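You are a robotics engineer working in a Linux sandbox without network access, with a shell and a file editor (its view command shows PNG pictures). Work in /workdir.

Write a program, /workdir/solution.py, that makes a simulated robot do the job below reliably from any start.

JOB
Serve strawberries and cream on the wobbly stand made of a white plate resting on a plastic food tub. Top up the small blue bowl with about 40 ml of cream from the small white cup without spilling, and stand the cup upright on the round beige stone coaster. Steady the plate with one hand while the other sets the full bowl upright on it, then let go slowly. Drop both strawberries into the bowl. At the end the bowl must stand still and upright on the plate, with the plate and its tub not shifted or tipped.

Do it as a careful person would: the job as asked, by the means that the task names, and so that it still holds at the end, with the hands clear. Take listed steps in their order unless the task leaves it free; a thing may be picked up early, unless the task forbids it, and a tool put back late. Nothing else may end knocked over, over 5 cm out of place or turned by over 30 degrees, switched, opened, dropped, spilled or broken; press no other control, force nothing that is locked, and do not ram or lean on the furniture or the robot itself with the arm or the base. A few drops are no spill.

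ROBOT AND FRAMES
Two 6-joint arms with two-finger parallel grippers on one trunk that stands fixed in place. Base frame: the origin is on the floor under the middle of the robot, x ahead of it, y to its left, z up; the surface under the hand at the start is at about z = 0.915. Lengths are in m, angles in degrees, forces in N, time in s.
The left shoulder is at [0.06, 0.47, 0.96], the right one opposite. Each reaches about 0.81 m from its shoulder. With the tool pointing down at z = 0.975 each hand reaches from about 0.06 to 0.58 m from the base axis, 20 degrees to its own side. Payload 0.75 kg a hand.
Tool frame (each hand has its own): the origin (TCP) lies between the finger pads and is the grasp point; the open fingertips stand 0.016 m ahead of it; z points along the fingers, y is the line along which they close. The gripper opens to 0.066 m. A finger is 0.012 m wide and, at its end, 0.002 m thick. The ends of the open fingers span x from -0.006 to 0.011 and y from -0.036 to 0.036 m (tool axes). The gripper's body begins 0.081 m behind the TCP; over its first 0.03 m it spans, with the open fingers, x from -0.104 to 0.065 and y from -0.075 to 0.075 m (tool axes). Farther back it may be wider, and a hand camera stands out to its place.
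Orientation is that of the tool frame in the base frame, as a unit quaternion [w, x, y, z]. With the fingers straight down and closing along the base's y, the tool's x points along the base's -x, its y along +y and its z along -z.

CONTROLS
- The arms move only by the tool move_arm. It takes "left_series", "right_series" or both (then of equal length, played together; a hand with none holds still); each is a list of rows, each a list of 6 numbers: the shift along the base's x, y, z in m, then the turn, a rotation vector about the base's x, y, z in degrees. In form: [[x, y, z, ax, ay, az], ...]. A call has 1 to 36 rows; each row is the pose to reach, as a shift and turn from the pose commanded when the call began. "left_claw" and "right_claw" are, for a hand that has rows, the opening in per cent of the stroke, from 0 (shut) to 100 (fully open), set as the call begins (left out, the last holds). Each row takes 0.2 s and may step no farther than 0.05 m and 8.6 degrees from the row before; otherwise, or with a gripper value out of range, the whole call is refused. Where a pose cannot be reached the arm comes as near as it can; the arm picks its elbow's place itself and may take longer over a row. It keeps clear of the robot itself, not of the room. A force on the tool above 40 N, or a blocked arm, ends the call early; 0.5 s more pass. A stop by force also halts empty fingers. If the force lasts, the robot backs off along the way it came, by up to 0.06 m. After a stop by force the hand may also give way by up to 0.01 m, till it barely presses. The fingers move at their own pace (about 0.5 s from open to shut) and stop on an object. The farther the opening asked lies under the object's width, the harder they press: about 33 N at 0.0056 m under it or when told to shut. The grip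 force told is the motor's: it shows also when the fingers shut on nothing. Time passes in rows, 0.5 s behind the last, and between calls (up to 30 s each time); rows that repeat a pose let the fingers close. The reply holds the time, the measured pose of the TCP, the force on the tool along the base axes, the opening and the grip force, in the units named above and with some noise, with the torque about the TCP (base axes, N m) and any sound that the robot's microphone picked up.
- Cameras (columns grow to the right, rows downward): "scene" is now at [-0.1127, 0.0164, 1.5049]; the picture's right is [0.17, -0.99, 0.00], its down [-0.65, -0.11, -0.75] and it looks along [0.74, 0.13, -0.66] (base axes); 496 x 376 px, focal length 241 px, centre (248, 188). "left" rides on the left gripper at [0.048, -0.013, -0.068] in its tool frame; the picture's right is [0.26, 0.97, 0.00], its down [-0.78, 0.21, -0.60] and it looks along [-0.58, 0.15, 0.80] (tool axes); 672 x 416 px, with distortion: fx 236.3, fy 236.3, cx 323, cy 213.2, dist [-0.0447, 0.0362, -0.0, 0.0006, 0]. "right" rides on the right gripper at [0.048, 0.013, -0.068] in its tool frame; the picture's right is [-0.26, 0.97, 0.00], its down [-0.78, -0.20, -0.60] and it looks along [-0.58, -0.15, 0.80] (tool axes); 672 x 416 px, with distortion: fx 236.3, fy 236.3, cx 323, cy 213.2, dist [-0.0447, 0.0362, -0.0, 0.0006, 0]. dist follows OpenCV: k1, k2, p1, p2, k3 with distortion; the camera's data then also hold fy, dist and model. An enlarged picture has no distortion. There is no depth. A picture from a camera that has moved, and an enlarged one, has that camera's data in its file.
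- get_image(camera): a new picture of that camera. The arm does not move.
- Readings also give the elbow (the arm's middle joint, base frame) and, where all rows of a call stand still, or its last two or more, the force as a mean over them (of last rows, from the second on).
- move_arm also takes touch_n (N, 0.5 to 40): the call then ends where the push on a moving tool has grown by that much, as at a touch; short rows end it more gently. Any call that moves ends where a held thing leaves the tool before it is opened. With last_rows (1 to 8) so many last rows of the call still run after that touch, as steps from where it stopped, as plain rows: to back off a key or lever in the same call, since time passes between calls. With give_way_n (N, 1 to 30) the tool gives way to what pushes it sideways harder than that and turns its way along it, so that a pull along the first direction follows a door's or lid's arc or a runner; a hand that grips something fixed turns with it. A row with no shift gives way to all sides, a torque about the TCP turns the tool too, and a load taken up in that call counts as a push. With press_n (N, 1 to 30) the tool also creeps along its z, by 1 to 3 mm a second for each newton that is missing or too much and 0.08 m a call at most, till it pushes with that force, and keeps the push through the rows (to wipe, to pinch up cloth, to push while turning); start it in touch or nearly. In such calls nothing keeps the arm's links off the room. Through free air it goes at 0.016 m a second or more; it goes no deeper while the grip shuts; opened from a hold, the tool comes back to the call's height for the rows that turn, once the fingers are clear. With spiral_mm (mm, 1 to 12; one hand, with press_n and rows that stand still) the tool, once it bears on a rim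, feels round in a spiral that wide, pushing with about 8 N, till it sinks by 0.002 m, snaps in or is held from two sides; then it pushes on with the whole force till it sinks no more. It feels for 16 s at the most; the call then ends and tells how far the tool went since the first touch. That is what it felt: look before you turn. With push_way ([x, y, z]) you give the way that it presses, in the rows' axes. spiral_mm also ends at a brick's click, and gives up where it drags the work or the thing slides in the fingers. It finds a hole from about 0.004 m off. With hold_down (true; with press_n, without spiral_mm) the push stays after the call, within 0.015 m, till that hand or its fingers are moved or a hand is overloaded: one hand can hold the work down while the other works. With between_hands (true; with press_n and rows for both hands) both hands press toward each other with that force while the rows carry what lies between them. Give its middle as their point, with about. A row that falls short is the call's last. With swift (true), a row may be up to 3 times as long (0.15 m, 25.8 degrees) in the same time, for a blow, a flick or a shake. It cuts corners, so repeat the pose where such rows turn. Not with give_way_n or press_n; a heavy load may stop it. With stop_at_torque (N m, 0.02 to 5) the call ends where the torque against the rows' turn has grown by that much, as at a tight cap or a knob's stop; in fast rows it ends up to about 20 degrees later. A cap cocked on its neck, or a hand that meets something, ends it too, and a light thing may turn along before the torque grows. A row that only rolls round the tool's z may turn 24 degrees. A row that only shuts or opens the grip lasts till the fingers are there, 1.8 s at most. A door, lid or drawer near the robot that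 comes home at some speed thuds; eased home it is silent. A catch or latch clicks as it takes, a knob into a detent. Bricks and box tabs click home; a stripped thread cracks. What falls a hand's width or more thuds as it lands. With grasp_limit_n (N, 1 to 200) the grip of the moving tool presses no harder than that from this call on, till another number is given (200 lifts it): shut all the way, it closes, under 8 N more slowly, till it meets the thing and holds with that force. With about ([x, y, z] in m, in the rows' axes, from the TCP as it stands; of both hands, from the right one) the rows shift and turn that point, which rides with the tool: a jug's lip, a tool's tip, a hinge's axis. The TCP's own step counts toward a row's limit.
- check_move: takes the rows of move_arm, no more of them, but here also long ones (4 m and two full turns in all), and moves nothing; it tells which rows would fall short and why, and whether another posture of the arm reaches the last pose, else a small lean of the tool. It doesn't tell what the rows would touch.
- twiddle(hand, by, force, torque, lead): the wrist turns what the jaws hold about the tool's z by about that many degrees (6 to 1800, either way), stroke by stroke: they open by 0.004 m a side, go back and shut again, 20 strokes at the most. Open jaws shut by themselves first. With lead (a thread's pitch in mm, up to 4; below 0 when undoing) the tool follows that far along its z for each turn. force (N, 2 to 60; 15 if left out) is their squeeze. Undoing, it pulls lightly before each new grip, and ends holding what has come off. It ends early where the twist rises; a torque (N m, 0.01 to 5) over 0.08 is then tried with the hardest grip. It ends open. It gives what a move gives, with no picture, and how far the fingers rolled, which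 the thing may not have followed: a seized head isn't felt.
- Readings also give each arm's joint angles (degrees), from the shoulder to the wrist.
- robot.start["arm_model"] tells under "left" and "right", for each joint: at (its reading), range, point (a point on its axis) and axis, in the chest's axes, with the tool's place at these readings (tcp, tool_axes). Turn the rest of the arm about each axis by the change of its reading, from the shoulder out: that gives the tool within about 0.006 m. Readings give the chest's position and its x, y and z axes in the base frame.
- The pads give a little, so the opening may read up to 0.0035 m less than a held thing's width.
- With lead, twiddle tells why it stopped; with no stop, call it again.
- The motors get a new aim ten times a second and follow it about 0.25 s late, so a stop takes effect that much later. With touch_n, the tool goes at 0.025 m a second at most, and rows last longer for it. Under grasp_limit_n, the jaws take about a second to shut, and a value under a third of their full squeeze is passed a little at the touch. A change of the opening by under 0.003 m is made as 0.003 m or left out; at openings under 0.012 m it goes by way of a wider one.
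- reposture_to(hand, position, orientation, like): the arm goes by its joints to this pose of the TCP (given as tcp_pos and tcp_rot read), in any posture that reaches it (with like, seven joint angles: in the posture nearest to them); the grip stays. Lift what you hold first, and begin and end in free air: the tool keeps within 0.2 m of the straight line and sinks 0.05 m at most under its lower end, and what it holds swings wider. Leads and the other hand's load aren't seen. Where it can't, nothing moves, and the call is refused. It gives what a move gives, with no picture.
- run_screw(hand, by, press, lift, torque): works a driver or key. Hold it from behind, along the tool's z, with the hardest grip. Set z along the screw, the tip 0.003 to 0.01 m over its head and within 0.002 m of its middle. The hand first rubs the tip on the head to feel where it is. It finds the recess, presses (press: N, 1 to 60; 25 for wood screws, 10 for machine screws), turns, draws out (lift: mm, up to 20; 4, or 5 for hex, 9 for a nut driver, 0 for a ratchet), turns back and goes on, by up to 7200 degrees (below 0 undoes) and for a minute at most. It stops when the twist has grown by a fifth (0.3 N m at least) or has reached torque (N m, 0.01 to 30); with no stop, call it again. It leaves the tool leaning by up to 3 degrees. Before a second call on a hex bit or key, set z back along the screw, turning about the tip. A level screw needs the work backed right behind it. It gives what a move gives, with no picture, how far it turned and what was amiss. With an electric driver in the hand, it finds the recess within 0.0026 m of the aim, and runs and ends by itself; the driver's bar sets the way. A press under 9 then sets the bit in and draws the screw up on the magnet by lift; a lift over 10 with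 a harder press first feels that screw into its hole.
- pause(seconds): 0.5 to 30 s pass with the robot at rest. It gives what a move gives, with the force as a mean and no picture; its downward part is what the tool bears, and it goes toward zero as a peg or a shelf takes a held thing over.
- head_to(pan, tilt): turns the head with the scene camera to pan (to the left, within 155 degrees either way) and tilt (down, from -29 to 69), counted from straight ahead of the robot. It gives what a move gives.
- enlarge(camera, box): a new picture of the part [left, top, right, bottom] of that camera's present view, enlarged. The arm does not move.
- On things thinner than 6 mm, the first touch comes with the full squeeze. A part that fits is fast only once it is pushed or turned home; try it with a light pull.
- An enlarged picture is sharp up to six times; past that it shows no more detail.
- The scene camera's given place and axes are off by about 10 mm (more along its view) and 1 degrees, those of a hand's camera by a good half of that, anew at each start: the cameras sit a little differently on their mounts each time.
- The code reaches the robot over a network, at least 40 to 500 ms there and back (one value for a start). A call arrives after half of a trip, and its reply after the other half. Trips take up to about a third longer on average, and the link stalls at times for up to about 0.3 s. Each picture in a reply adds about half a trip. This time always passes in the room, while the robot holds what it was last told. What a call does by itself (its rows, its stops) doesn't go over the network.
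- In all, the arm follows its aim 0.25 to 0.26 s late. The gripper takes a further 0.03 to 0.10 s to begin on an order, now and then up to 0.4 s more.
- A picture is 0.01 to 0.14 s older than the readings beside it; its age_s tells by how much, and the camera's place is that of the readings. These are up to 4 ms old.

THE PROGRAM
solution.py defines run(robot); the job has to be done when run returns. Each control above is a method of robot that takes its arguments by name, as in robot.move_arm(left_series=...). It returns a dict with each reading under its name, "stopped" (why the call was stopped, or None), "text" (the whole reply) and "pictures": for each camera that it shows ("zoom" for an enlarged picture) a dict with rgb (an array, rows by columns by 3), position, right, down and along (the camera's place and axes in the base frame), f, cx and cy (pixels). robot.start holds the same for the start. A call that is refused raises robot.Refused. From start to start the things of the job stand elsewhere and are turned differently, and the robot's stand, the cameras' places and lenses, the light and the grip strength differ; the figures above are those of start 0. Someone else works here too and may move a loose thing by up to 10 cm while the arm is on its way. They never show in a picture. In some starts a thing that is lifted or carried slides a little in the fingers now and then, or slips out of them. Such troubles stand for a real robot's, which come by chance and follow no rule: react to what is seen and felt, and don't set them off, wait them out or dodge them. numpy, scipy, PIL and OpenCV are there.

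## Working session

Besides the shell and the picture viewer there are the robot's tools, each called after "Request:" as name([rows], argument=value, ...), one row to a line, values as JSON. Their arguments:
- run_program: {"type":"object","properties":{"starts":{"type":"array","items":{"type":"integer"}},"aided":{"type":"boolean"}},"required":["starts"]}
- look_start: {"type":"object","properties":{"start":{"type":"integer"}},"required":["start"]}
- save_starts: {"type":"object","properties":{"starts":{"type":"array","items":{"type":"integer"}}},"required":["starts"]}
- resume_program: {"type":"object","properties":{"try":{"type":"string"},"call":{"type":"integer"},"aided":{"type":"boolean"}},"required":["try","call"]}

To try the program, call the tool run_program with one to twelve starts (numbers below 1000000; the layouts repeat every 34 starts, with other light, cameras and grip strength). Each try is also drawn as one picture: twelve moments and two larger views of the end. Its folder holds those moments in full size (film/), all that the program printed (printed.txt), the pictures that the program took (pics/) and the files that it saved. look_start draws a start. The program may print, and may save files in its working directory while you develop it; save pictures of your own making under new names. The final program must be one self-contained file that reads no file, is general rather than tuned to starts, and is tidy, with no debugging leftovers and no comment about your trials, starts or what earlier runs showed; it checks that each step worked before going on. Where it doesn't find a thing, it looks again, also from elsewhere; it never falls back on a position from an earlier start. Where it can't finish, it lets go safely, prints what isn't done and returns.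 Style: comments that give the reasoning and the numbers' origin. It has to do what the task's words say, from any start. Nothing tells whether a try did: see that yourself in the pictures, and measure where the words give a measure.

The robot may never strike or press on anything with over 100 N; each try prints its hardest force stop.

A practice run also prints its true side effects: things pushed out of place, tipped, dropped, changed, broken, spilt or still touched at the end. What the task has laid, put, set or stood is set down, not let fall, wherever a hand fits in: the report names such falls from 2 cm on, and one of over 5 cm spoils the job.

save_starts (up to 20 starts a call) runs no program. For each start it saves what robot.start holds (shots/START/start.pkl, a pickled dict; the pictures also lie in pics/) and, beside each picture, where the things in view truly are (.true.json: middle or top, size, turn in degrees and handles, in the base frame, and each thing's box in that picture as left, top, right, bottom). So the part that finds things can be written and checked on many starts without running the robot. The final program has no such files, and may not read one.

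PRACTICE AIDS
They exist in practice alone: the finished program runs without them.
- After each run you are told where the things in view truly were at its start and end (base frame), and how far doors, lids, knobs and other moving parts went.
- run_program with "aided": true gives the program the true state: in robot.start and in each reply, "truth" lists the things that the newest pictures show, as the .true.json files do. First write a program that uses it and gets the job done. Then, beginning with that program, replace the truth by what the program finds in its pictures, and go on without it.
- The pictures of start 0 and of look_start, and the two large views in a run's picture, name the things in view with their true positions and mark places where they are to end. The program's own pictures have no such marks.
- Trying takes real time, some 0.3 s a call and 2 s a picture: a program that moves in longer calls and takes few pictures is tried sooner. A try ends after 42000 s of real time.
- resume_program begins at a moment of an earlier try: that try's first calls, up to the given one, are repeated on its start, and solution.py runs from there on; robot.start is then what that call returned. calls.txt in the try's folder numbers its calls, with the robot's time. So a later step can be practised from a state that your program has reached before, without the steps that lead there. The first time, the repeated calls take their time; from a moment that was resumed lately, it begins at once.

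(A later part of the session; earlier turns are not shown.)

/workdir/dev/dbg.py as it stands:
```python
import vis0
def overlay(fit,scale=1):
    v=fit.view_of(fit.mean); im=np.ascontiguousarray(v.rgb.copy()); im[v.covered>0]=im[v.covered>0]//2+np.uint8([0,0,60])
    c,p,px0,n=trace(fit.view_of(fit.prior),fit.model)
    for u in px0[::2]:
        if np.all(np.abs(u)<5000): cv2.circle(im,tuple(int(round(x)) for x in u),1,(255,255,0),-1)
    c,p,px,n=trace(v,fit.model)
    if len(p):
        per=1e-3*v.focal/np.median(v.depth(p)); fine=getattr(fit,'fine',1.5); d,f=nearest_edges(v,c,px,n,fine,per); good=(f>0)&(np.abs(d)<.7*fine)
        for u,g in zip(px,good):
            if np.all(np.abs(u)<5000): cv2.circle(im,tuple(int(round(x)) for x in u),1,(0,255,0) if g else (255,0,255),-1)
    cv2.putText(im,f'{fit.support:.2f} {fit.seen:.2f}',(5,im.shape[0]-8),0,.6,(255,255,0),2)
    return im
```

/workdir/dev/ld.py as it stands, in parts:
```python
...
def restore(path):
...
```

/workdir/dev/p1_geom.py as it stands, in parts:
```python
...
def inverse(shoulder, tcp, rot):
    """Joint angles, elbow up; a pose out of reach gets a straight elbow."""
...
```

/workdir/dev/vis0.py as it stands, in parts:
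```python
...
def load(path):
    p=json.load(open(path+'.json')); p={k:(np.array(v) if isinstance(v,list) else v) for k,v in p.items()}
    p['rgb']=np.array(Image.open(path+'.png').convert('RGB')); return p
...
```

```bash
cd /workdir && cat dev/wrap.py dev/inject.py dev/ld.py; cat runs/020_start4/log.txt | cut -c1-220 | sed -n 1,400p | tail -150
```

```text
# ======================= DEV ONLY =======================
import sys, time, pickle, traceback
np.set_printoptions(precision=1, suppress=True, linewidth=220)
_S = dict(n=0, t=0.0, truth={}, calls=0, t0=time.time())
_LOG = open('log.txt', 'w')
def log(*a):
    print(f"[{_S['t']:6.1f} c{_S['calls']}]", *a, file=_LOG, flush=True)
def _overlay(fit, label):
    v = fit.view_of(fit.mean); im = np.ascontiguousarray(v.rgb.copy()); m = v.covered > 0
    im[m] = (im[m] * 0.7).astype(np.uint8) + np.uint8([0, 0, 60])
    c, p, px0, n = trace(fit.view_of(fit.prior), fit.model)
    for u in px0[::3]:
        if np.all(np.abs(u) < 5000): cv2.circle(im, tuple(int(round(x)) for x in u), 1, (255, 255, 0), -1)
    c, p, px, n = trace(v, fit.model)
    if len(p) and hasattr(fit, 'fine'):
        d, f = nearest_edges(v, c, px, n, fit.fine, fit.per_mm); good = (f > 0) & (np.abs(d) < .7 * fit.fine)
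        for u, g in zip(px, good):
            if np.all(np.abs(u) < 5000): cv2.circle(im, tuple(int(round(x)) for x in u), 1, (0, 255, 0) if g else (255, 0, 255), -1)
    cv2.putText(im, f'{label} {fit.support:.2f} {fit.seen:.2f}', (5, im.shape[0] - 8), 0, .6, (255, 255, 0), 2)
    return im
_fit_init = Fit.__init__
def _fit(self, *a, **k):
    _fit_init(self, *a, **k)
    f = sys._getframe(1)
    while f.f_code.co_name in ('fit_standing', 'fit', 'measure', 'new'): f = f.f_back
    it = f.f_locals.get('item'); label = f.f_code.co_name + ('_' + it.name[:5] if it is not None else '')
    _S['n'] += 1
    cv2.imwrite(f"f{_S['n']:03d}_{label}.jpg", _overlay(self, label)[..., ::-1], [1, 88])
    x = self.mean - self.prior
    log(f"  f{_S['n']:03d} {label} sup {self.support:.2f} seen {self.seen:.2f} exp {self.expected:.2f} score {self.score:.2f}/{self.score_unmoved:.2f} chi {x @ self.prior_info @ x:.0f} d", x[:3] * 1000, np.degrees(x[3:]) if len(x) > 3 else '')
Fit.__init__ = _fit
def _wrap(cls, name, after=None, before=None):
    old = getattr(cls, name)
    def new(self, *a, **k):
        if before: before(self, a)
        try:
            r = old(self, *a, **k)
        except Trouble as e:
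            if not hasattr(e, 'told'): log('TROUBLE in', name, e); e.told = True
            raise
        if after: after(self, a, r)
        return r
    setattr(cls, name, new)
def _ang(r): return np.degrees([bearing(r[:, Z]), -np.arcsin(np.clip(r[Z, Z], -1, 1))]).round()
def _keep(job, name):
    arms = [{k: v for k, v in vars(a).items() if k not in ('robot', 'stated', 'camera', 'load', 'landmark')} for a in job.arms]
    sc = job.scene; items = [sc.plate, sc.coaster, sc.bowl, sc.cup, *sc.berries]
    for d, a in zip(arms, job.arms):
        d['cams'] = [c and (c.eye, c.axes) for c in (a.stated, a.camera)]
        d['ld'] = a.load and (items.index(a.load.item), a.load.foot, a.load.rot)
    st = dict(arms=arms, feet=[(i.foot, i.sure) for i in items], tv=sc.television, head=job.head.error, job={k: getattr(job, k) for k in ('first_level', 'level', 'to_keep', 'poured', 'steadying')})
    pickle.dump(st, open(f"state_c{_S['calls']}_{name}.pkl", 'wb'))
def _step(s, a, n):
    log('==', n, *[getattr(x, 'name', getattr(x, 'side', '')) for x in a], f"(real {time.time() - _S['t0']:.0f})")
    if n in ('make_room_to_pour', 'pour', 'stand_cup', 'serve_bowl', 'take_bowl', 'add_berry', 'inspect', 'top_up_bowl'): _keep(s, n)
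for _n in [n for n, f in vars(Job).items() if callable(f) and not isinstance(f, staticmethod) and not n.startswith(('_', 'choose', 'rate', 'berry_grasps', 'look_into', 'cup_grasps', 'needs', 'glance', 'drops', 'free', 'clear', 'is_', 'missing', 'steepest', 'pick', 'travel', 'withdraw', 'find', 'attempt'))]:
    _wrap(Job, _n, before=lambda s, a, n=_n: _step(s, a, n))
_wrap(Job, 'pick', after=lambda s, a, r: log(f'    pick merit {a[0][r]:.2f}'))
_wrap(Job, 'look_into', after=lambda s, a, r: log('    look_into', a[0].name, r))
_wrap(Job, 'read_level', after=lambda s, a, r: log(f'    LEVEL {a[0].name} {r * 1000:.2f}'))
_wrap(Arm, 'line', after=lambda s, a, r: log(f'    line {s.side[0]} to', a[0] * 1000, _ang(a[1]), 'miss', (s.tcp - a[0]) * 1000, np.degrees(spin_between(a[1], s.rot))))
_wrap(Arm, 'travel', after=lambda s, a, r: log(f'    travel {s.side[0]} to', a[0] * 1000, _ang(a[1]), 'q', np.degrees(s.joints).round(), 'miss', (s.tcp - a[0]) * 1000, 'learnt', np.degrees(s.learnt[:, 1:3]).round(1).tolist()))
_wrap(Arm, 'grip', after=lambda s, a, r: log(f'    grip {s.side[0]} {a[0]:.4f} ->', s.opening, _S['last'][s.side + '_grasp_force'], 'tcp', s.tcp * 1000))
_wrap(Scene, 'sight', after=lambda s, a, r: log(f'    {a[0].side[0]} error', a[0].error[:3] * 1000, np.degrees(a[0].error[3:]), 'tcp', a[0].tcp * 1000, _ang(a[0].rot)))
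_wrap(Arm, 'check_load', after=lambda s, a, r: log('    load', s.opening, f'slid {s.load.slid * 1000:.1f} firm {s.load.firm}', s.load.foot * 1000, 'foot', s.load_pose()[0] * 1000, 'axis', np.degrees(s.load_pose()[1][:2, Z])))
def _near(foot, key):
    c = [np.array(v) for k, v in _S['truth'].items() if key in k[0]]
    return (foot - min(c, key=lambda p: apart(p, foot)))[:2] * 1000 if c and foot is not None else ''
_wrap(Scene, 'locate', after=lambda s, a, r: log('    located', a[0].name, a[0].sure, None if a[0].foot is None else a[0].foot * 1000, 'vs truth', _near(a[0].foot, a[0].name)))
_wrap(Scene, 'find_television', after=lambda s, a, r: log('    tv', None if s.television is None else (s.television - s.plate.foot)[:2] * 1000, 'head', s.head.error[:3] * 1000, np.degrees(s.head.error[3:])))
class _Robot:
    def __init__(self, robot):
        self._r = robot; self.start = robot.start; self.Refused = robot.Refused; self._note(robot.start)
    def _note(self, r):
        _S['t'] = r.get('time', _S['t'])
        if 'left_grasp_force' in r: _S['last'] = r
        seen = {}
        for t in r.get('truth') or []:
            k = (t['name'], seen.get(t['name'], 0)); seen[t['name']] = k[1] + 1
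            old = _S['truth'].get(k); _S['truth'][k] = t['centre']
            twin = 'strawberry' in k[0] and any('strawberry' in q[0] and q != k and np.abs(np.subtract(v, t['centre'])).max() < .0006 for q, v in _S.get('old', {}).items())
            if old is not None and k[0] != 'lid' and not twin and (np.abs(np.subtract(old, t['centre'])).max() > 0.0006 or _S.get(k) != t.get('tilt')): log('      truth', k[0], np.array(t['centre']) * 1000, 'tilt', t.get('tilt'))
            _S[k] = t.get('tilt')
            if 'strawberry' in k[0]: _S.setdefault('old', {})[k] = t['centre']
        for side in ('left', 'right'):
            f = np.linalg.norm(r.get(side + '_wrist_force', 0)); q = r.get(side + '_joint angles')
            if q and abs(f - _S.get(side, 0)) > 3 and f > 31: log(f'      force {side[0]} {f:.0f}', np.array(r[side + '_wrist_force']), 'q', np.array(q)[[1, 3, 5]])
            if q: _S[side] = f
        if r.get('stopped'): log('STOPPED', r['stopped'], [(r[s + '_gripper_width'], r[s + '_grasp_force']) for s in ('left', 'right')])
        for line in r.get('text', '').split('\n'):
            if 'sound' in line.lower() or 'thud' in line.lower(): log('SOUND', line)
    def __getattr__(self, name):
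        def call(*a, **k):
            try:
                r = getattr(self._r, name)(*a, **k)
            except self.Refused as e:
                _S['calls'] += 1; log('REFUSED', name, e); raise
            _S['calls'] += 1; self._note(r); return r
        return call
_run = run
def run(robot):
    try:
        _run(_Robot(robot))
    except Exception:
        log(traceback.format_exc()); print(traceback.format_exc()[-600:])
    log('real time', round(time.time() - _S['t0']), 'cpu', round(time.process_time()))

# ---- DEV ONLY: forces the recovery paths that runs have not used yet ----
_I = dict(todo=set())
_PLANS = {(0.2215, -0.6883, 1.1762, 0.3005, 0.4705, 1.1583): ['cup_high'], (0.2462, -0.66, 1.1833, 0.2647, 0.1201, 1.1815): ['bowl_high'], (0.2056, -0.6984, 1.2, 0.3006, 0.4705, 1.1583): ['blind_head', 'early_drop'], (0.2088, -0.6949, 1.1746, 0.3004, 0.47, 1.1784): ['give_up_cup'], (0.2959, -0.297, 1.2079, 0.3003, 0.4704, 1.1584): ['cup_high', 'blind_head'], (0.2842, -0.2116, 1.1826, 0.3002, 0.4699, 1.1787): ['bowl_high', 'early_drop'], (0.2528, -0.6589, 1.175, 0.3011, 0.4704, 1.1783): ['give_up_bowl'], (0.2967, -0.1932, 1.1824, 0.3004, 0.4699, 1.1785): ['stop_in_pour', 'on_plate'], (0.2876, -0.2074, 1.1823, 0.3007, 0.4704, 1.179): [], (0.2942, -0.1977, 1.2034, 0.3002, 0.4702, 1.1581): ['cup_high', 'bowl_high']}
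def _inj_setup(job):
    st = job.robot.start; sig = np.r_[st['right_tcp_pos'], st['left_tcp_pos']]
    _I['todo'] = set(_PLANS[min(_PLANS, key=lambda k: np.abs(sig - k).sum())])
    log('INJECT plan', sorted(_I['todo'])); print('INJECT', sorted(_I['todo']))
def _once(key):
    if key in _I['todo']:
        _I['todo'].discard(key); log('INJECT', key); return True
def _in(name):
    f = sys._getframe(1)
    while f:
        if f.f_code.co_name == name: return f
        f = f.f_back
_clasp, _hold, _portrait, _check, _sight, _send = Arm.clasp, Arm.hold, Scene.portrait, Arm.check_load, Scene.sight, Arm.send
def clasp(self, limit, seconds):
    # a grasp that is higher than the program believes stands in for a slide
    _I['up'] = 0.013 if _in('take_cup') and _once('cup_high') else 0.009 if _in('take_bowl') and _once('bowl_high') else 0
    if _I['up']: self.reach(self.tcp + UP * _I['up'], self.rot, CREEP)
    _clasp(self, limit, seconds)
def hold(self, item, azimuth):
    _hold(self, item, azimuth)
    if _I['up']:
        self.load.foot = self.load.foot + UP * _I['up'] @ self.rot; self.load.first_depth = self.load.depth
def portrait(self, item):
    return None if 'blind_head' in _I['todo'] else _portrait(self, item)
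def sight(self, arm, item, **k):
    if _in('drop_berry') and arm.load and arm.tcp[Z] < self.bowl.top[Z] + 0.04 and _once('early_drop'):
        arm.grip(0.045, limit=3); arm.grip(0, limit=3, seconds=3)
    if _in('drop_berry') and arm.load and 'on_plate' in _I['todo'] and _once('on_plate'):
        back = self.plate.foot + 0.064 * heading(bearing(arm.shoulder - self.plate.foot) - rad(50)) + UP * 0.10
        t, r = arm.tcp, arm.rot
        arm.reach(back - arm.rot @ PAD, r, CLOSE); arm.grip(0.045, limit=3); arm.grip(0, limit=3, seconds=3); arm.reach(t, r, CLOSE)
    if 'give_up_cup' in _I['todo'] and _in('pour') or 'give_up_bowl' in _I['todo'] and _in('set_down') and item is self.plate:
        raise Trouble('injected')
    return _sight(self, arm, item, **k)
def send(self, joints, learn=True):
    if len(joints) == 34 and sys._getframe(1).f_code.co_name == 'pour' and _once('stop_in_pour'):
        _send(self, joints[:11], learn); self.sync(); raise Trouble('injected stop')
    _send(self, joints, learn)
Arm.clasp, Arm.hold, Scene.portrait, Scene.sight, Arm.send = clasp, hold, portrait, sight, send
_wrap(Job, 'survey', before=lambda s, a: _inj_setup(s))
exec(open('f1.py').read().split("if __name__")[0])
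def restore(path):
    st=pickle.load(open(path,'rb')); j=Job(type('R',(),dict(start=ST))); sc=j.scene
    items=[sc.plate,sc.coaster,sc.bowl,sc.cup,*sc.berries]
    for it,(f,s) in zip(items,st['feet']): it.foot,it.sure=f,s
    for a,d in zip(j.arms,st['arms']):
        for k,v in d.items():
            if k not in('cams','ld'): setattr(a,k,v)
        if d['ld']: a.load=Load(items[d['ld'][0]],*d['ld'][1:3])
    sc.television=st['tv']; j.head.whole=type('V',(),dict(eye=np.array([-.11,-.02,1.505])))
    for k,v in st['job'].items(): setattr(j,k,v)
    return j
[ 222.7 c139] == approach right bowl     (real 790)
[ 224.5 c140]     grip r 0.0240 -> 0.0243 0.0 tcp [ 222.  -520.8 1143.1]
[ 229.6 c141]     travel r to [ 452.4 -264.7 1042.6] [25. 59.] q [ 30.  -7. 106.  -4.  50.  -7.] miss [0.6 1.3 3.5] learnt [[-0.1, -0.1], [0.0, -0.3]]
[ 229.6 c142]   f057 review_coast sup 0.86 seen 0.51 exp 0.51 score 0.16/0.16 chi 0 d [-1.   0.1  1.1] 
[ 229.6 c143]   f058 review_bowl sup 0.88 seen 0.77 exp 0.77 score 0.25/0.25 chi 0 d [0.2 0.1 0.5] 
[ 229.6 c144]   f059 review_cup sup 0.93 seen 1.00 exp 1.00 score 0.36/0.09 chi 4 d [ 0.4 -0.1  3.9] 
[ 229.6 c145]   f060 sight_bowl sup 0.93 seen 0.96 exp 0.99 score 0.31/0.31 chi 0 d [0.4 0.1 1.5] [ 0.   0.1 -0.2  0.1  1.  -0.2]
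[ 229.6 c145]     r error [23.2  1.4  0.9] [ 0.3  0.4 -0.4  2.1  1.4 -1.7] tcp [ 452.2 -263.8 1046.8] [25. 60.]
[ 232.5 c146]     line r to [ 466.4 -258.3 1016.9] [25. 59.] miss [0.7 0.9 2. ] [-0.1 -0.2  0.2]
[ 232.5 c147]   f061 sight_bowl sup 0.96 seen 0.90 exp 0.90 score 0.28/0.28 chi 0 d [-0.4 -0.6 -0.3] [-0.   0.  -0.   0.2 -0.2 -0. ]
[ 232.5 c147]     r error [22.8  0.8  0.6] [ 0.2  0.4 -0.4  2.2  1.3 -1.7] tcp [ 467.5 -257.  1018.8] [25. 59.]
[ 234.7 c148]     line r to [ 478.1 -252.9  995.4] [25. 59.] miss [ 0.3  0.1 -0.1] [ 0.  -0.3 -0.1]
[ 234.7 c149]   f062 sight_bowl sup 0.98 seen 0.85 exp 0.85 score 0.27/0.27 chi 0 d [ 0.3  0.7 -0. ] [ 0.  -0.1  0.  -0.   0.1  0.2]
[ 234.7 c149]     r error [23.2  1.5  0.6] [ 0.3  0.3 -0.4  2.2  1.3 -1.5] tcp [ 479.  -252.   995.7] [25. 59.]
[ 236.6 c150]     line r to [ 489.7 -247.6  973.9] [25. 59.] miss [-0.7 -0.4  0. ] [0.1 0.  0.1]
[ 238.4 c151]       truth meal bowl [ 498. -291.  947.] tilt 2
[ 238.4 c151]     grip r 0.0000 -> 0.0043 29.0 tcp [ 489.4 -247.6  974.2]
[ 239.2 c153]       truth meal bowl [ 498. -290.  947.] tilt 2
[ 239.2 c153]   f063 fit_load sup 0.86 seen 0.68 exp 0.69 score 0.20/0.20 chi 1 d [ 0.  -1.4  1. ] [-0.6  0.5  0.2]
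[ 239.2 c153]   f064 fit_load sup 0.90 seen 0.76 exp 0.49 score 0.19/0.09 chi 11 d [10.7  1.2 -4.9] [1.3 4.5 1. ]
[ 239.2 c153]   f065 fit_load sup 0.82 seen 0.66 exp 0.57 score 0.18/0.09 chi 5 d [ 4.4 -2.2  2.3] [-0.8  5.6  1.2]
[ 239.2 c153]   f066 fit_load sup 0.86 seen 0.68 exp 0.69 score 0.20/0.20 chi 1 d [ 0.  -1.4  1. ] [-0.6  0.5  0.2]
[ 239.2 c153]   f067 fit_load sup 0.84 seen 0.68 exp 0.66 score 0.17/0.10 chi 4 d [-5.  -1.7  0.5] [-1.4 -5.2 -0.4]
[ 239.2 c153]   f068 fit_load sup 0.68 seen 0.55 exp 0.54 score 0.09/0.07 chi 5 d [6.  1.4 4.6] [0.3 1.7 0.3]
[ 239.2 c153]   f069 fit_load sup 0.85 seen 0.67 exp 0.32 score 0.15/0.09 chi 14 d [ -1.5   0.1 -13.1] [ 3.2  0.1 -1.9]
[ 239.2 c153]   f070 fit_load sup 0.77 seen 0.68 exp 0.57 score 0.12/0.08 chi 27 d [  9.    5.5 -11.7] [-0.1 -0.8  0.7]
[ 239.2 c153]   f071 fit_load sup 0.72 seen 0.80 exp 0.64 score 0.16/0.10 chi 25 d [ -6.7   2.1 -17. ] [ 1.3  8.1 -0.4]
[ 239.2 c153]   f072 fit_load sup 0.78 seen 0.73 exp 0.70 score 0.16/0.12 chi 4 d [-3.3 -2.  -0.6] [-1.9 -3.3  0.2]
[ 239.2 c153]   f073 fit_load sup 0.69 seen 0.57 exp 0.57 score 0.09/0.07 chi 3 d [1.4 1.4 3.1] [ 0.8 -6.5 -0.2]
[ 239.2 c153]     load 0.0043 slid 0.0 firm False [ 40.9 -35.6  49.6] foot [ 507.9 -288.   916.2] axis [20.1 14.2]
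[ 246.3 c154]       truth meal bowl [ 497. -290.  950.] tilt 9
[ 252.1 c155]       truth meal bowl [ 497. -290.  954.] tilt 18
[ 257.9 c156]       truth meal bowl [ 492. -293.  957.] tilt 24
[ 257.9 c156]       truth side plate [510. -89. 988.] tilt 0
[ 257.9 c156]     line r to [ 476.6 -256.1  979.6] [31. 34.] miss [-1.6 -3.4 -2.7] [-1.6  1.8 -1.4]
[ 258.6 c157]     line r to [ 476.6 -256.1  979.6] [31. 34.] miss [-2.5 -2.  -2.5] [-1.3  1.5 -0.9]
[ 259.4 c158]     line r to [ 476.6 -256.1  979.6] [31. 34.] miss [-2.8 -2.4 -2.7] [-1.5  1.6 -0.9]
[ 260.2 c159]       truth meal bowl [ 491. -293.  957.] tilt 24
[ 260.2 c159]     line r to [ 476.6 -256.1  979.6] [31. 34.] miss [-3.2 -2.8 -2.5] [-1.5  1.6 -0.9]
[ 260.2 c160]   f074 fit_load sup 0.84 seen 0.75 exp 0.75 score 0.15/0.15 chi 0 d [-0.3 -0.1  0.3] [-0.7  0.8  1. ]
[ 260.2 c160]   f075 fit_load sup 0.84 seen 0.73 exp 0.39 score 0.15/0.09 chi 18 d [ 7.4  1.5 -9.9] [-0.6 10.8  3.8]
[ 260.2 c160]   f076 fit_load sup 0.75 seen 0.75 exp 0.58 score 0.15/0.10 chi 9 d [ 4.5  1.9 -7.9] [-1.   1.9  2.9]
[ 260.2 c160]   f077 fit_load sup 0.84 seen 0.75 exp 0.75 score 0.15/0.15 chi 0 d [-0.3 -0.1  0.3] [-0.7  0.8  1. ]
[ 260.2 c160]   f078 fit_load sup 0.76 seen 0.65 exp 0.68 score 0.18/0.09 chi 16 d [-5.1 -2.5  7.8] [-4.4  7.9  2.5]
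[ 260.2 c160]   f079 fit_load sup 0.82 seen 0.64 exp 0.62 score 0.15/0.08 chi 6 d [0.4 0.9 8. ] [-2.1 -3.2  0.1]
[ 260.2 c160]   f080 fit_load sup 0.88 seen 0.46 exp 0.35 score 0.11/0.09 chi 10 d [-7.9  1.  -7.5] [-0.6 -5.9  1.9]
[ 260.2 c160]   f081 fit_load sup 0.78 seen 0.61 exp 0.48 score 0.11/0.08 chi 17 d [ -2.9   3.4 -10.9] [-2.4  1.2  3. ]
[ 260.2 c160]   f082 fit_load sup 0.69 seen 0.79 exp 0.62 score 0.14/0.10 chi 19 d [  5.8   4.3 -11.5] [-1.   0.2 -0. ]
[ 260.2 c160]   f083 fit_load sup 0.63 seen 0.73 exp 0.73 score 0.09/0.09 chi 0 d [ 0.2 -0.4  0.7] [0.1 0.3 0. ]
[ 260.2 c160]   f084 fit_load sup 0.69 seen 0.76 exp 0.67 score 0.14/0.09 chi 18 d [-10.2   4.   -4.8] [-2.5 -6.4 -0.1]
[ 260.2 c160]     load 0.004 slid 0.0 firm True [ 28.5 -37.7  52.6] foot [ 520.5 -280.   928.8] axis [-19.4  -8.1]
[ 263.0 c161]       truth meal bowl [ 491. -294.  957.] tilt 25
[ 263.0 c161]       truth food tub [510. -89. 945.] tilt 0
[ 263.0 c161]     line r to [ 488.6 -251.3  983. ] [33. 57.] miss [-15.6  -8.1  -6. ] [  8.2 -19.8  -0.3]
[ 263.0 c162] REFUSED move_arm row 1 steps farther than a row can; nothing moved
[ 263.0 c162] == take_stock (real 1061)
[ 263.8 c164]   f085 fit_load sup 0.88 seen 0.65 exp 0.66 score 0.21/0.20 chi 2 d [-1.2 -1.2 -1.1] [-1.8  1.   1.2]
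[ 263.8 c164]   f086 fit_load sup 0.89 seen 0.75 exp 0.54 score 0.19/0.10 chi 14 d [ 8.4  1.4 -9.3] [-0.5  8.3  2.6]
[ 263.8 c164]   f087 fit_load sup 0.82 seen 0.66 exp 0.61 score 0.16/0.09 chi 4 d [ 3.1 -0.7 -3.3] [-0.9  6.2  1.9]
[ 263.8 c164]   f088 fit_load sup 0.88 seen 0.65 exp 0.66 score 0.21/0.20 chi 2 d [-1.2 -1.2 -1.1] [-1.8  1.   1.2]
[ 263.8 c164]   f089 fit_load sup 0.79 seen 0.55 exp 0.64 score 0.14/0.10 chi 6 d [-3.8 -0.9  7.3] [-1.5 -4.6 -0.7]
[ 263.8 c164]   f090 fit_load sup 0.70 seen 0.63 exp 0.53 score 0.10/0.08 chi 8 d [5.6 2.8 1.2] [-3.1 -1.1  1.2]
[ 263.8 c164]   f091 fit_load sup 0.74 seen 0.68 exp 0.44 score 0.15/0.11 chi 28 d [ -3.5   3.1 -17.7] [ 0.4 11.   0. ]
[ 263.8 c164]   f092 fit_load sup 0.57 seen 0.63 exp 0.57 score 0.08/0.08 chi 15 d [  3.    3.9 -11.2] [ 0.1 -0.8  0.3]
[ 263.8 c164]   f093 fit_load sup 0.88 seen 0.65 exp 0.67 score 0.21/0.10 chi 7 d [ 3.9 -1.4  6.9] [-2.1  1.   1.4]
[ 263.8 c164]   f094 fit_load sup 0.69 seen 0.76 exp 0.68 score 0.14/0.09 chi 23 d [ -7.3   4.  -13.9] [ 0.6 -1.1 -0.6]
[ 263.8 c164]   f095 fit_load sup 0.72 seen 0.62 exp 0.54 score 0.10/0.07 chi 19 d [-8.   1.1 -7.9] [ 5.3 -8.9 -2.6]
[ 263.8 c164]     load 0.004 slid 0.9 firm True [ 28.2 -38.6  53.2] foot [ 521.1 -281.2  928.9] axis [-21.6  -6.7]
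[ 263.8 c165] REFUSED move_arm row 1 steps farther than a row can; nothing moved
[ 263.8 c165] == take_stock (real 1072)
[ 266.3 c167]   f096 fit_load sup 0.89 seen 0.65 exp 0.65 score 0.21/0.21 chi 0 d [-0.1 -0.1  0.1] [-0.1  0.2  0.1]
[ 266.3 c167]     load 0.004 slid 0.9 firm True [ 28.2 -38.6  53.2] foot [ 520.9 -281.5  928.9] axis [-21.6  -6.6]
[ 266.3 c168] REFUSED move_arm row 1 steps farther than a row can; nothing moved
[ 266.3 c168] == take_stock (real 1078)
[ 267.3 c169]       truth meal bowl [ 490. -294.  957.] tilt 25
[ 267.3 c170]   f097 fit_load sup 0.88 seen 0.65 exp 0.65 score 0.21/0.21 chi 0 d [-0.  -0.2  0.1] [-0.1  0.2  0.1]
[ 267.3 c170]   f098 fit_load sup 0.90 seen 0.65 exp 0.54 score 0.17/0.12 chi 14 d [ 7.  -0.1 -7.6] [-0.7 13.4  2.8]
[ 267.3 c170]   f099 fit_load sup 0.84 seen 0.65 exp 0.58 score 0.20/0.10 chi 6 d [ 0.5 -0.3 -0.5] [-0.2 14.   0.3]
[ 267.3 c170]   f100 fit_load sup 0.88 seen 0.65 exp 0.65 score 0.21/0.21 chi 0 d [-0.  -0.2  0.1] [-0.1  0.2  0.1]
[ 267.3 c170]   f101 fit_load sup 0.73 seen 0.60 exp 0.63 score 0.14/0.10 chi 4 d [-3.7  0.5  4.5] [ 0.5 -6.3 -1.2]
[ 267.3 c170]   f102 fit_load sup 0.79 seen 0.59 exp 0.54 score 0.10/0.06 chi 20 d [-10.    0.7  -7.7] [ 5.6  1.3 -2.3]
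[ 267.3 c170]   f103 fit_load sup 0.84 seen 0.70 exp 0.47 score 0.15/0.09 chi 17 d [  1.5   2.6 -14.1] [-1.   1.5  1.9]
[ 267.3 c170]   f104 fit_load sup 0.62 seen 0.63 exp 0.57 score 0.09/0.07 chi 19 d [  1.5   4.6 -12.5] [ 0.2 -1.  -0.2]
[ 267.3 c170]   f105 fit_load sup 0.89 seen 0.65 exp 0.68 score 0.21/0.10 chi 6 d [ 4.7 -0.6  8. ] [-0.8  0.6  0.5]
[ 267.3 c170]   f106 fit_load sup 0.67 seen 0.62 exp 0.68 score 0.13/0.11 chi 7 d [-1.6 -0.1  9.1] [-2.5 -4.6  0.1]
[ 267.3 c170]   f107 fit_load sup 0.77 seen 0.62 exp 0.54 score 0.10/0.06 chi 20 d [-5.8  1.8 -6.3] [  5.7 -12.3  -2.7]
[ 267.3 c170]     load 0.004 slid 1.7 firm True [ 28.  -38.9  53.4] foot [ 521.1 -281.6  929. ] axis [-22.6  -6.2]
[ 267.3 c171] REFUSED move_arm row 1 steps farther than a row can; nothing moved
[ 267.3 c171] == take_stock (real 1088)
[ 269.7 c172]       truth meal bowl [ 490. -295.  957.] tilt 25
[ 269.7 c173]   f108 fit_load sup 0.91 seen 0.65 exp 0.65 score 0.21/0.21 chi 0 d [0.1 0.1 0.1] [ 0.1 -0.1 -0.1]
[ 269.7 c173]     load 0.004 slid 1.7 firm True [ 28.  -38.9  53.4] foot [ 521.  -281.8  929. ] axis [-22.6  -6.2]
[ 269.7 c174] REFUSED move_arm row 1 steps farther than a row can; nothing moved
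[ 269.7 c174] == take_stock (real 1093)
[ 270.7 c176]   f109 fit_load sup 0.90 seen 0.65 exp 0.65 score 0.21/0.21 chi 0 d [0.2 0.1 0.1] [ 0.2 -0.2 -0.1]
[ 270.7 c176]     load 0.004 slid 1.7 firm True [ 28.  -38.9  53.4] foot [ 521.  -281.9  929. ] axis [-22.6  -6.2]
[ 270.7 c177] REFUSED move_arm row 1 steps farther than a row can; nothing moved
[ 270.7 c177] == give_up (real 1097)
[ 270.7 c177] == release_plate (real 1097)
[ 272.2 c178]     grip l 0.0083 -> 0.0085 0.1 tcp [491.2  10.  999. ]
[ 273.6 c179]     grip l 0.0123 -> 0.0125 0.0 tcp [490.9   9.9 998.7]
[ 275.0 c180]     grip l 0.0220 -> 0.0225 0.0 tcp [490.7   9.7 998.2]
[ 280.7 c181]     line l to [ 475.1   50.5 1007.2] [-68.  13.] miss [0.4 0.1 1.8] [ 0.  -0.2 -0.1]
[ 283.9 c182]       truth meal bowl [ 490. -296.  957.] tilt 25
[ 283.9 c182]     line l to [ 475.5   50.6 1079. ] [-68.  13.] miss [-1.3  0.6 -1.3] [ 0.1 -0.2 -0.5]
[ 283.9 c182] == tuck left (real 1141)
[ 291.3 c183]     travel l to [ 206.3  530.3 1145.6] [21. 90.] q [ 20. -37. 106.  -0. 111.  -0.] miss [-0.1 -0.5 -0.7] learnt [[-0.1, 0.1], [0.2, 0.1]]
[ 291.3 c184] REFUSED move_arm row 1 steps farther than a row can; nothing moved
[ 291.3 c184] == take_stock (real 1165)
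[ 292.1 c186]   f110 fit_load sup 0.86 seen 0.65 exp 0.65 score 0.21/0.21 chi 0 d [-0.  -0.1  0. ] [-0.   0.2  0. ]
[ 292.1 c186]   f111 fit_load sup 0.87 seen 0.76 exp 0.54 score 0.19/0.12 chi 12 d [ 9.   1.7 -7.1] [-0.6  6.6  2.3]
[ 292.1 c186]   f112 fit_load sup 0.81 seen 0.66 exp 0.58 score 0.16/0.10 chi 3 d [ 5.5  0.8 -3.7] [0.5 2.6 0.8]
[ 292.1 c186]   f113 fit_load sup 0.86 seen 0.65 exp 0.65 score 0.21/0.21 chi 0 d [-0.  -0.1  0. ] [-0.   0.2  0. ]
[ 292.1 c186]   f114 fit_load sup 0.69 seen 0.62 exp 0.64 score 0.14/0.10 chi 4 d [-5.7  0.9  1.1] [-1.1 -5.9 -0.4]
[ 292.1 c186]   f115 fit_load sup 0.73 seen 0.58 exp 0.54 score 0.11/0.07 chi 5 d [-4.  -1.2  5.1] [-2.7 -2.8 -0.3]
[ 292.1 c186]   f116 fit_load sup 0.78 seen 0.70 exp 0.48 score 0.14/0.08 chi 25 d [ -5.3   4.7 -12.8] [-2.4  5.4  1.9]
[ 292.1 c186]   f117 fit_load sup 0.61 seen 0.57 exp 0.57 score 0.07/0.07 chi 0 d [ 0.1  0.5 -0.4] [ 0.2  0.1 -0.1]
[ 292.1 c186]   f118 fit_load sup 0.83 seen 0.65 exp 0.71 score 0.20/0.09 chi 6 d [ 4.9 -0.1  8.3] [-0.3  0.3  0.2]
[ 292.1 c186]   f119 fit_load sup 0.68 seen 0.74 exp 0.55 score 0.13/0.09 chi 16 d [ -5.2   2.9 -12.1] [-1.  -5.8  0.4]
[ 292.1 c186]   f120 fit_load sup 0.77 seen 0.58 exp 0.54 score 0.11/0.08 chi 16 d [ 7.3 -0.4  9.1] [-4.7  7.2  1.4]
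[ 292.1 c186]     load 0.004 slid 1.7 firm True [ 28.  -38.9  53.4] foot [ 520.4 -283.1  929. ] axis [-22.6  -6.2]
[ 292.1 c187] REFUSED move_arm row 1 steps farther than a row can; nothing moved
[ 292.1 c187] == take_stock (real 1175)
[ 294.5 c189]   f121 fit_load sup 0.90 seen 0.65 exp 0.65 score 0.21/0.21 chi 0 d [-0.2 -0.1  0. ] [-0.1  0.4  0.1]
[ 294.5 c189]     load 0.004 slid 1.7 firm True [ 28.  -38.9  53.4] foot [ 520.4 -283.2  929.1] axis [-22.6  -6.2]
[ 294.5 c190] REFUSED move_arm row 1 steps farther than a row can; nothing moved
[ 294.5 c190] == take_stock (real 1179)
[ 295.4 c192]   f122 fit_load sup 0.88 seen 0.65 exp 0.65 score 0.21/0.21 chi 0 d [-0.1 -0.   0. ] [-0.   0.3  0. ]
[ 295.4 c192]   f123 fit_load sup 0.87 seen 0.77 exp 0.54 score 0.16/0.12 chi 10 d [ 7.5  1.7 -7.5] [-0.4  5.6  1.9]
[ 295.4 c192]   f124 fit_load sup 0.80 seen 0.65 exp 0.58 score 0.16/0.10 chi 3 d [ 4.1  0.1 -4.1] [-0.1  5.8  1.2]
[ 295.4 c192]   f125 fit_load sup 0.88 seen 0.65 exp 0.65 score 0.21/0.21 chi 0 d [-0.1 -0.   0. ] [-0.   0.3  0. ]
[ 295.4 c192]   f126 fit_load sup 0.70 seen 0.64 exp 0.64 score 0.12/0.10 chi 1 d [-0.5  0.4  0.1] [-1.8 -2.7  0.7]
[ 295.4 c192]   f127 fit_load sup 0.77 seen 0.58 exp 0.54 score 0.11/0.08 chi 5 d [-4.2 -1.1  4.9] [-2.7 -2.8 -0.3]
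[ 295.4 c192]   f128 fit_load sup 0.79 seen 0.71 exp 0.48 score 0.14/0.09 chi 22 d [  3.6   3.3 -15.2] [-1.3  0.3  2.2]
[ 295.4 c192]   f129 fit_load sup 0.66 seen 0.56 exp 0.57 score 0.07/0.07 chi 0 d [-0.2 -0.4  0.3] [-0.3  0.2  0.2]
[ 295.4 c192]   f130 fit_load sup 0.85 seen 0.65 exp 0.71 score 0.21/0.10 chi 6 d [ 4.8 -0.1  8.2] [-0.4  0.3  0.2]
[ 295.4 c192]   f131 fit_load sup 0.71 seen 0.74 exp 0.55 score 0.14/0.06 chi 17 d [ -5.4   3.4 -12. ] [-0.8 -6.4  0.2]
[ 295.4 c192]   f132 fit_load sup 0.75 seen 0.54 exp 0.54 score 0.10/0.06 chi 5 d [4.4 0.4 5.1] [-2.3  2.   0.8]
[ 295.4 c192]     load 0.004 slid 1.7 firm True [ 28.  -38.9  53.4] foot [ 520.3 -283.3  929.1] axis [-22.6  -6.2]
[ 295.4 c193] REFUSED move_arm row 1 steps farther than a row can; nothing moved
[ 295.4 c193] == take_stock (real 1189)
[ 297.8 c194]       truth meal bowl [ 489. -296.  957.] tilt 25
[ 297.8 c195]   f133 fit_load sup 0.90 seen 0.65 exp 0.65 score 0.21/0.21 chi 0 d [-0.1 -0.1  0.1] [-0.   0.3  0. ]
[ 297.8 c195]     load 0.004 slid 1.7 firm True [ 28.  -38.9  53.4] foot [ 520.3 -283.3  929.1] axis [-22.6  -6.2]
[ 297.8 c196] REFUSED move_arm row 1 steps farther than a row can; nothing moved
[ 297.8 c196] == take_stock (real 1193)
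[ 298.7 c198]   f134 fit_load sup 0.91 seen 0.65 exp 0.65 score 0.21/0.21 chi 0 d [-0.1 -0.   0. ] [-0.   0.2  0. ]
[ 298.7 c198]     load 0.004 slid 1.7 firm True [ 28.  -38.9  53.4] foot [ 520.3 -283.4  929.1] axis [-22.6  -6.2]
[ 298.7 c199] REFUSED move_arm row 1 steps farther than a row can; nothing moved
[ 298.7 c199] real time 1197 cpu 40
```

```bash
cd /workdir && ls runs/020_start4 | grep -v '^f[0-9]' ; sed -n 155,170p runs/020_start4/calls.txt | cut -c1-600
```

```text
calls.txt
film
film.png
log.txt
pics
printed.txt
solution.py
state_c116_serve_bowl.pkl
state_c139_take_bowl.pkl
state_c22_top_up_bowl.pkl
state_c41_make_room_to_pour.pkl
state_c67_pour.pkl
state_c95_stand_cup.pkl
155 252.1 s move_arm
156 257.9 s move_arm
157 258.6 s move_arm
158 259.4 s move_arm
159 260.2 s move_arm
160 260.2 s enlarge
161 263.0 s move_arm
162 263.8 s move_arm
163 263.9 s enlarge
164 266.3 s move_arm
165 266.3 s enlarge
166 267.3 s move_arm
167 267.3 s enlarge
168 269.7 s move_arm
169 269.8 s enlarge
170 270.7 s move_arm
```

```bash
cd /workdir && ls runs/020_start4/pics | tail -50 | head -30; cat runs/020_start4/printed.txt | tail -20; cat dev/l3.py; sed -n 1,30p dev/f1.py
```

```text
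146_zoom.json
146_zoom.png
147_zoom.json
147_zoom.png
150_zoom.json
150_zoom.png
152_zoom.json
152_zoom.png
154_zoom.json
154_zoom.png
157_zoom.json
157_zoom.png
161_zoom.json
161_zoom.png
171_zoom.json
171_zoom.png
172_zoom.json
172_zoom.png
173_zoom.json
173_zoom.png
174_zoom.json
174_zoom.png
176_zoom.json
176_zoom.png
178_zoom.json
178_zoom.png
183_zoom.json
183_zoom.png
191_zoom.json
191_zoom.png
INJECT ['blind_head', 'early_drop']
Poured 44 ml of cream.
Trouble: row 1 steps farther than a row can; nothing moved.
Trouble: row 1 steps farther than a row can; nothing moved.
Trouble: row 1 steps farther than a row can; nothing moved.
Trouble: row 1 steps farther than a row can; nothing moved.
Trouble: row 1 steps farther than a row can; nothing moved.
Trouble: row 1 steps farther than a row can; nothing moved.
Trouble: row 1 steps farther than a row can; nothing moved.
Trouble: row 1 steps farther than a row can; nothing moved.
Trouble: row 1 steps farther than a row can; nothing moved.
Trouble: row 1 steps farther than a row can; nothing moved.
Trouble: row 1 steps farther than a row can; nothing moved.
Trouble: row 1 steps farther than a row can; nothing moved.
Not done: setting the bowl on the plate, dropping the first strawberry in, dropping the second strawberry in, checking the result.
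# smoke test of track_load on saved pictures
exec(open('l1.py').read().split("def wide")[0]); exec(open('p4_map.py').read())
for c,v,foot,rot in cases('../runs/017_start7'):
    a=Arm.__new__(Arm); it=Item(CUP); a.load=Load(it,foot,rot,.055); a.opening=.054; a.look=lambda *k:v; a.camera=v; a.load_pose=lambda:(foot,rot); t=time.time()
    a.check_load(); print(c,a.load.foot*1000,round(a.load.slid*1000,1),a.load.firm,round(a.load.depth*1000,1),round(time.time()-t,1))
import time,sys
exec(''.join(open(f).read() for f in('p1_geom.py','p2_vision.py','p3_robot.py','p4_map.py','p5_job.py')))
from lay import layouts
import pickle
np.set_printoptions(precision=1,suppress=True,linewidth=200)
ST=pickle.load(open('../shots/0/start.pkl','rb'))
def fake(th):
    j=Job(type('R',(),dict(start=ST)))
    for a in j.arms: a.read=TUCKED[a.side]; a.opening=STROKE
    j.head.whole=type('V',(),dict(eye=np.array([-.11,-.02,1.505])))
    sc=j.scene; P=th['side plate']; g=lambda p,z=COUNTER:np.array([p[0],p[1],z])
    sc.plate.foot=g(P,.978); sc.bowl.foot=g(th['meal bowl']); sc.cup.foot=g(th['toothpick cup']); sc.coaster.foot=g(P+[.16,-.13,0]); sc.berries[0].foot=g(P+[-.01,.24,0]); sc.berries[1].foot=g(P+[-.04,.36,0]); sc.television=g(P+[0,-.309,0])
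    return j
NAMES='counter plate coaster bowl cup b b tub tv button tvback tvfoot tvfoot2 arm joints'.split()
def worst(arm,poses,hand,obs,names=NAMES):
    r=rooms(arm.shoulder,inverse(arm.shoulder,*poses),hand,obs).min(-2); return f'{names[r.argmin()]}:{r.min():.1f} e{np.degrees(inverse(arm.shoulder,*poses)[...,2].min()):.0f}'
D=lambda a:f'{np.degrees(a):.0f}'
def azp(rot): return D(bearing(rot[:,Z]))+'/'+D(-np.arcsin(rot[Z,Z]))
if __name__=='__main__':
  for h in (0,.001,.002,.003): print(h,[D(tilt_that_keeps(v*1e-6,h)) for v in (53,30,18.5,13,8,3)])
  for s,th in layouts().items():
    if len(sys.argv)>1 and str(s) not in sys.argv[1:]: continue
    j=fake(th); R,L=j.right,j.left; j.to_keep=13e-6; j.first_level=j.level=.027; sc=j.scene; t=time.time(); p,m=j.cup_grasps(); az=AZIMUTHS[m.argmax()]; h=R.hand(STROKE); lv=aim(0,p).T; ld=Load(sc.cup,lv@(-UP*CUP_GRIP),lv)
    pm=j.rate_pours(ld,sc.bowl.foot); w=POURS[pm.argmax()]; spots,costs=around(sc.coaster.top,.011); k,a=j.pick(j.rate_places(R,ld,spots,STROKE,sc.coaster)-costs[:,None])
    o=f'{s:2d} [{m.max():.1f} {pm.max():.1f}] cup {D(az)}/{D(p)} '+worst(R,way_in(sc.cup.foot+UP*CUP_GRIP,aim(az,p),[0,.04,.09]),h,sc.obstacles(R,sc.cup))
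    o+=f' pour {D(w[0])},{D(w[1])},{w[2]*1000:.0f} '+worst(R,pouring_pose(ld,sc.bowl.foot,w,rad(np.linspace(0,74,20))),h,sc.obstacles(R))
    o+=f' put {D(AZIMUTHS[a])},{k} '+worst(R,way_in(spots[k]+UP*CUP_GRIP,aim(AZIMUTHS[a],p),[0,.03,.06]),h,sc.obstacles(R,sc.coaster))
    sc.cup.foot=spots[k]; j.level=.036
    tcp,rot=j.choose_plate_pinch(); o+=f' | plate {azp(rot)} '+worst(L,way_in(tcp,rot,[0,.025,.05]),L.hand(.04),sc.obstacles(L,sc.plate)); L.read=inverse(L.shoulder,tcp,rot)
    az,ld=j.choose_bowl_grasp(); tcp,rot=ld.tool_pose(sc.bowl.foot,turn(Z,az)); h=R.hand(RIM_OPENING)
```

```bash
cd /workdir/dev && cat > t30.py <<'EOF'
exec(open('ld.py').read())
import json,glob
j=restore('../runs/020_start4/state_c139_take_bowl.pkl'); a=j.right
for n in (152,154,157,161,171,172,173,174,176):
    d=json.load(open(f'../runs/020_start4/pics/{n}_zoom.json'))
    d=d.get('camera',d) if isinstance(d.get('camera',None),dict) else d
    axes=Rotation.from_matrix([d[k] for k in('right','down','along')]).as_matrix(); eye=np.array(d['position'])
    rot=axes.T@a.stated.axes; tcp=eye-rot@a.stated.eye
    print(n,tcp*1000,np.degrees(inverse(a.base,tcp,rot)))
EOF
python3 t30.py; cat l1.py
```

```text
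152 [ 460.7   36.  1003.7] [ 64.2  72.   11.2 -77.8 133.7 -26.3]
154 [ 467.2   19.7 1001.1] [ 63.4  72.1  11.2 -77.7 132.3 -26.3]
157 [475.7  -6.3 995.2] [ 61.8  72.4  11.2 -77.5 131.  -25.7]
161 [476.7  -5.2 994.6] [ 61.8  72.4  11.2 -77.6 130.7 -26.5]
171 [ -49.8  -21.3 1449.1] [ 122.7   37.    11.2 -116.   123.2 -152.6]
172 [ -49.8  -21.2 1449.1] [ 122.7   37.    11.2 -116.   123.2 -152.6]
173 [ -49.8  -21.3 1449.1] [ 122.7   37.    11.2 -116.   123.2 -152.6]
174 [ 433.3 -270.5 1048.1] [ 30.1  -7.1 106.2  -5.5  49.2  -6.3]
176 [ 448.5 -263.3 1020.5] [ 29.9  -3.3 107.6  -5.9  43.4  -6. ]
import time,sys,glob,re,pickle,json
exec(''.join(open(f).read() for f in('p1_geom.py','p2_vision.py','p3_robot.py')))
exec(open('dbg.py').read())
np.set_printoptions(precision=1,suppress=True,linewidth=200)
def cases(run):
    st=[pickle.load(open(f,'rb')) for f in sorted(glob.glob(run+'/state_c*_pour.pkl'),key=lambda f:int(re.search(r'_c(\d+)',f)[1])) if 'room' not in f]
    if not st: return
    calls=[int(l.split()[0]) for l in open(run+'/calls.txt') if 'enlarge' in l or 'get_image' in l]
    pic=dict(zip(calls,[f[:-5] for f in sorted(glob.glob(run+'/pics/*.json'))[3:]]))
    a=st[0]['arms'][1]; L=open(run+'/log.txt').read().split('\n')
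    for i,l in enumerate(L):
        m=re.search(r'c(\d+)\]\s+f\d+ check_load',l)
        n=m and re.search(r'load ([\d.]+) ',L[i+1])
        if n and float(n[1])>.04:
            v=View(vis0.load(pic[int(m[1])])).placed(*a['cams'][1])
            for s in(-1,1): v.cover(finger_hull(s,float(n[1])),.001)
            yield int(m[1]),v,a['ld'][1],a['ld'][2]
def wide(v,shape,foot,rot,tries=24):
    model=lambda eye:[(ANY,*e[1:]) for e in shape.at(foot,rot)(eye)]
    up=np.append(rot[:,Z]*[1,0,1],np.zeros(3))
    return Fit(lambda x:v.moved(x,PAD),model,.012*up,spread(.005,.0015,.005,*rad([2,14,2]))+np.outer(up,up)*.011**2,.012*v.focal/v.depth(foot+rot[:,Z]*.025),shape.rough,tries)
if __name__=='__main__':
    ims=[]
    for c,v,foot,rot in cases('../runs/017_start7'):
        t=time.time(); f=wide(v,CUP,foot,rot); print(c,round(f.support,2),round(f.seen,2),round(f.score,2),f.mean[:3]*1000,np.degrees(f.mean[3:]),round(time.time()-t,1)); ims.append(overlay(f))
    ims+=[ims[0]*0]*(-len(ims)%3)
    cv2.imwrite('../pics/a.png',cv2.resize(np.vstack([np.hstack(ims[i:i+3]) for i in range(0,len(ims),3)]),None,fx=.66,fy=.66,interpolation=cv2.INTER_AREA)[...,::-1])
```

```bash
cd /workdir/dev && ls ../runs/020_start4/pics | tail -22 | tr '\n' ' '; grep -n enlarge ../runs/020_start4/calls.txt | tail -22 | tr '\n' ';'; sed -i 's/for n in (152.*/for n in [int(f[-13:-10]) for f in sorted(glob.glob("..\/runs\/020_start4\/pics\/*zoom.json"))[-16:]]:/' t30.py; python3 t30.py
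```

```text
191_zoom.json 191_zoom.png 195_zoom.json 195_zoom.png 199_zoom.json 199_zoom.png 202_zoom.json 202_zoom.png 205_zoom.json 205_zoom.png 208_zoom.json 208_zoom.png 219_zoom.json 219_zoom.png 222_zoom.json 222_zoom.png 225_zoom.json 225_zoom.png 229_zoom.json 229_zoom.png 232_zoom.json 232_zoom.png 125:125 204.5 s enlarge;127:127 206.4 s enlarge;130:130 209.7 s enlarge;133:133 213.0 s enlarge;142:142 229.7 s enlarge;143:143 229.8 s enlarge;144:144 230.0 s enlarge;145:145 230.2 s enlarge;147:147 232.6 s enlarge;149:149 234.8 s enlarge;153:153 239.2 s enlarge;160:160 260.2 s enlarge;163:163 263.9 s enlarge;165:165 266.3 s enlarge;167:167 267.3 s enlarge;169:169 269.8 s enlarge;171:171 270.7 s enlarge;179:179 292.1 s enlarge;181:181 294.5 s enlarge;183:183 295.5 s enlarge;185:185 297.8 s enlarge;187:187 298.8 s enlarge;173 [ -49.8  -21.3 1449.1] [ 122.7   37.    11.2 -116.   123.2 -152.6]
174 [ 433.3 -270.5 1048.1] [ 30.1  -7.1 106.2  -5.5  49.2  -6.3]
176 [ 448.5 -263.3 1020.5] [ 29.9  -3.3 107.6  -5.9  43.4  -6. ]
178 [ 459.7 -258.5  997.2] [ 29.6   0.2 108.2  -6.2  39.4  -5.7]
183 [ 470.7 -253.7  976.1] [ 29.1   3.8 107.8  -5.3  36.4  -6.5]
191 [ 452.5 -265.   978. ] [ 27.2  -5.  129.7  60.9   1.1 -72.3]
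195 [ 452.  -265.8  977.9] [ 27.1  -5.2 129.9  63.9   1.  -75.1]
199 [ 451.8 -266.1  977.9] [ 27.1  -5.2 130.   63.9   1.  -75.1]
202 [ 451.7 -266.2  977.9] [ 27.1  -5.2 130.   64.2   1.  -75.4]
205 [ 451.5 -266.4  977.9] [ 27.1  -5.3 130.1  64.6   1.  -75.8]
208 [ 451.5 -266.4  977.9] [ 27.1  -5.3 130.1  64.5   1.  -75.7]
219 [ 451.1 -267.5  978.1] [ 27.   -5.5 130.2  64.4   0.9 -75.4]
222 [ 451.1 -267.6  978.2] [ 27.   -5.5 130.2  63.5   1.  -74.6]
225 [ 451.1 -267.6  978.2] [ 27.   -5.5 130.2  63.3   0.9 -74.4]
229 [ 451.  -267.7  978.2] [ 27.   -5.5 130.3  63.6   0.9 -74.7]
232 [ 451.  -267.7  978.2] [ 27.   -5.5 130.3  63.5   0.9 -74.5]
```

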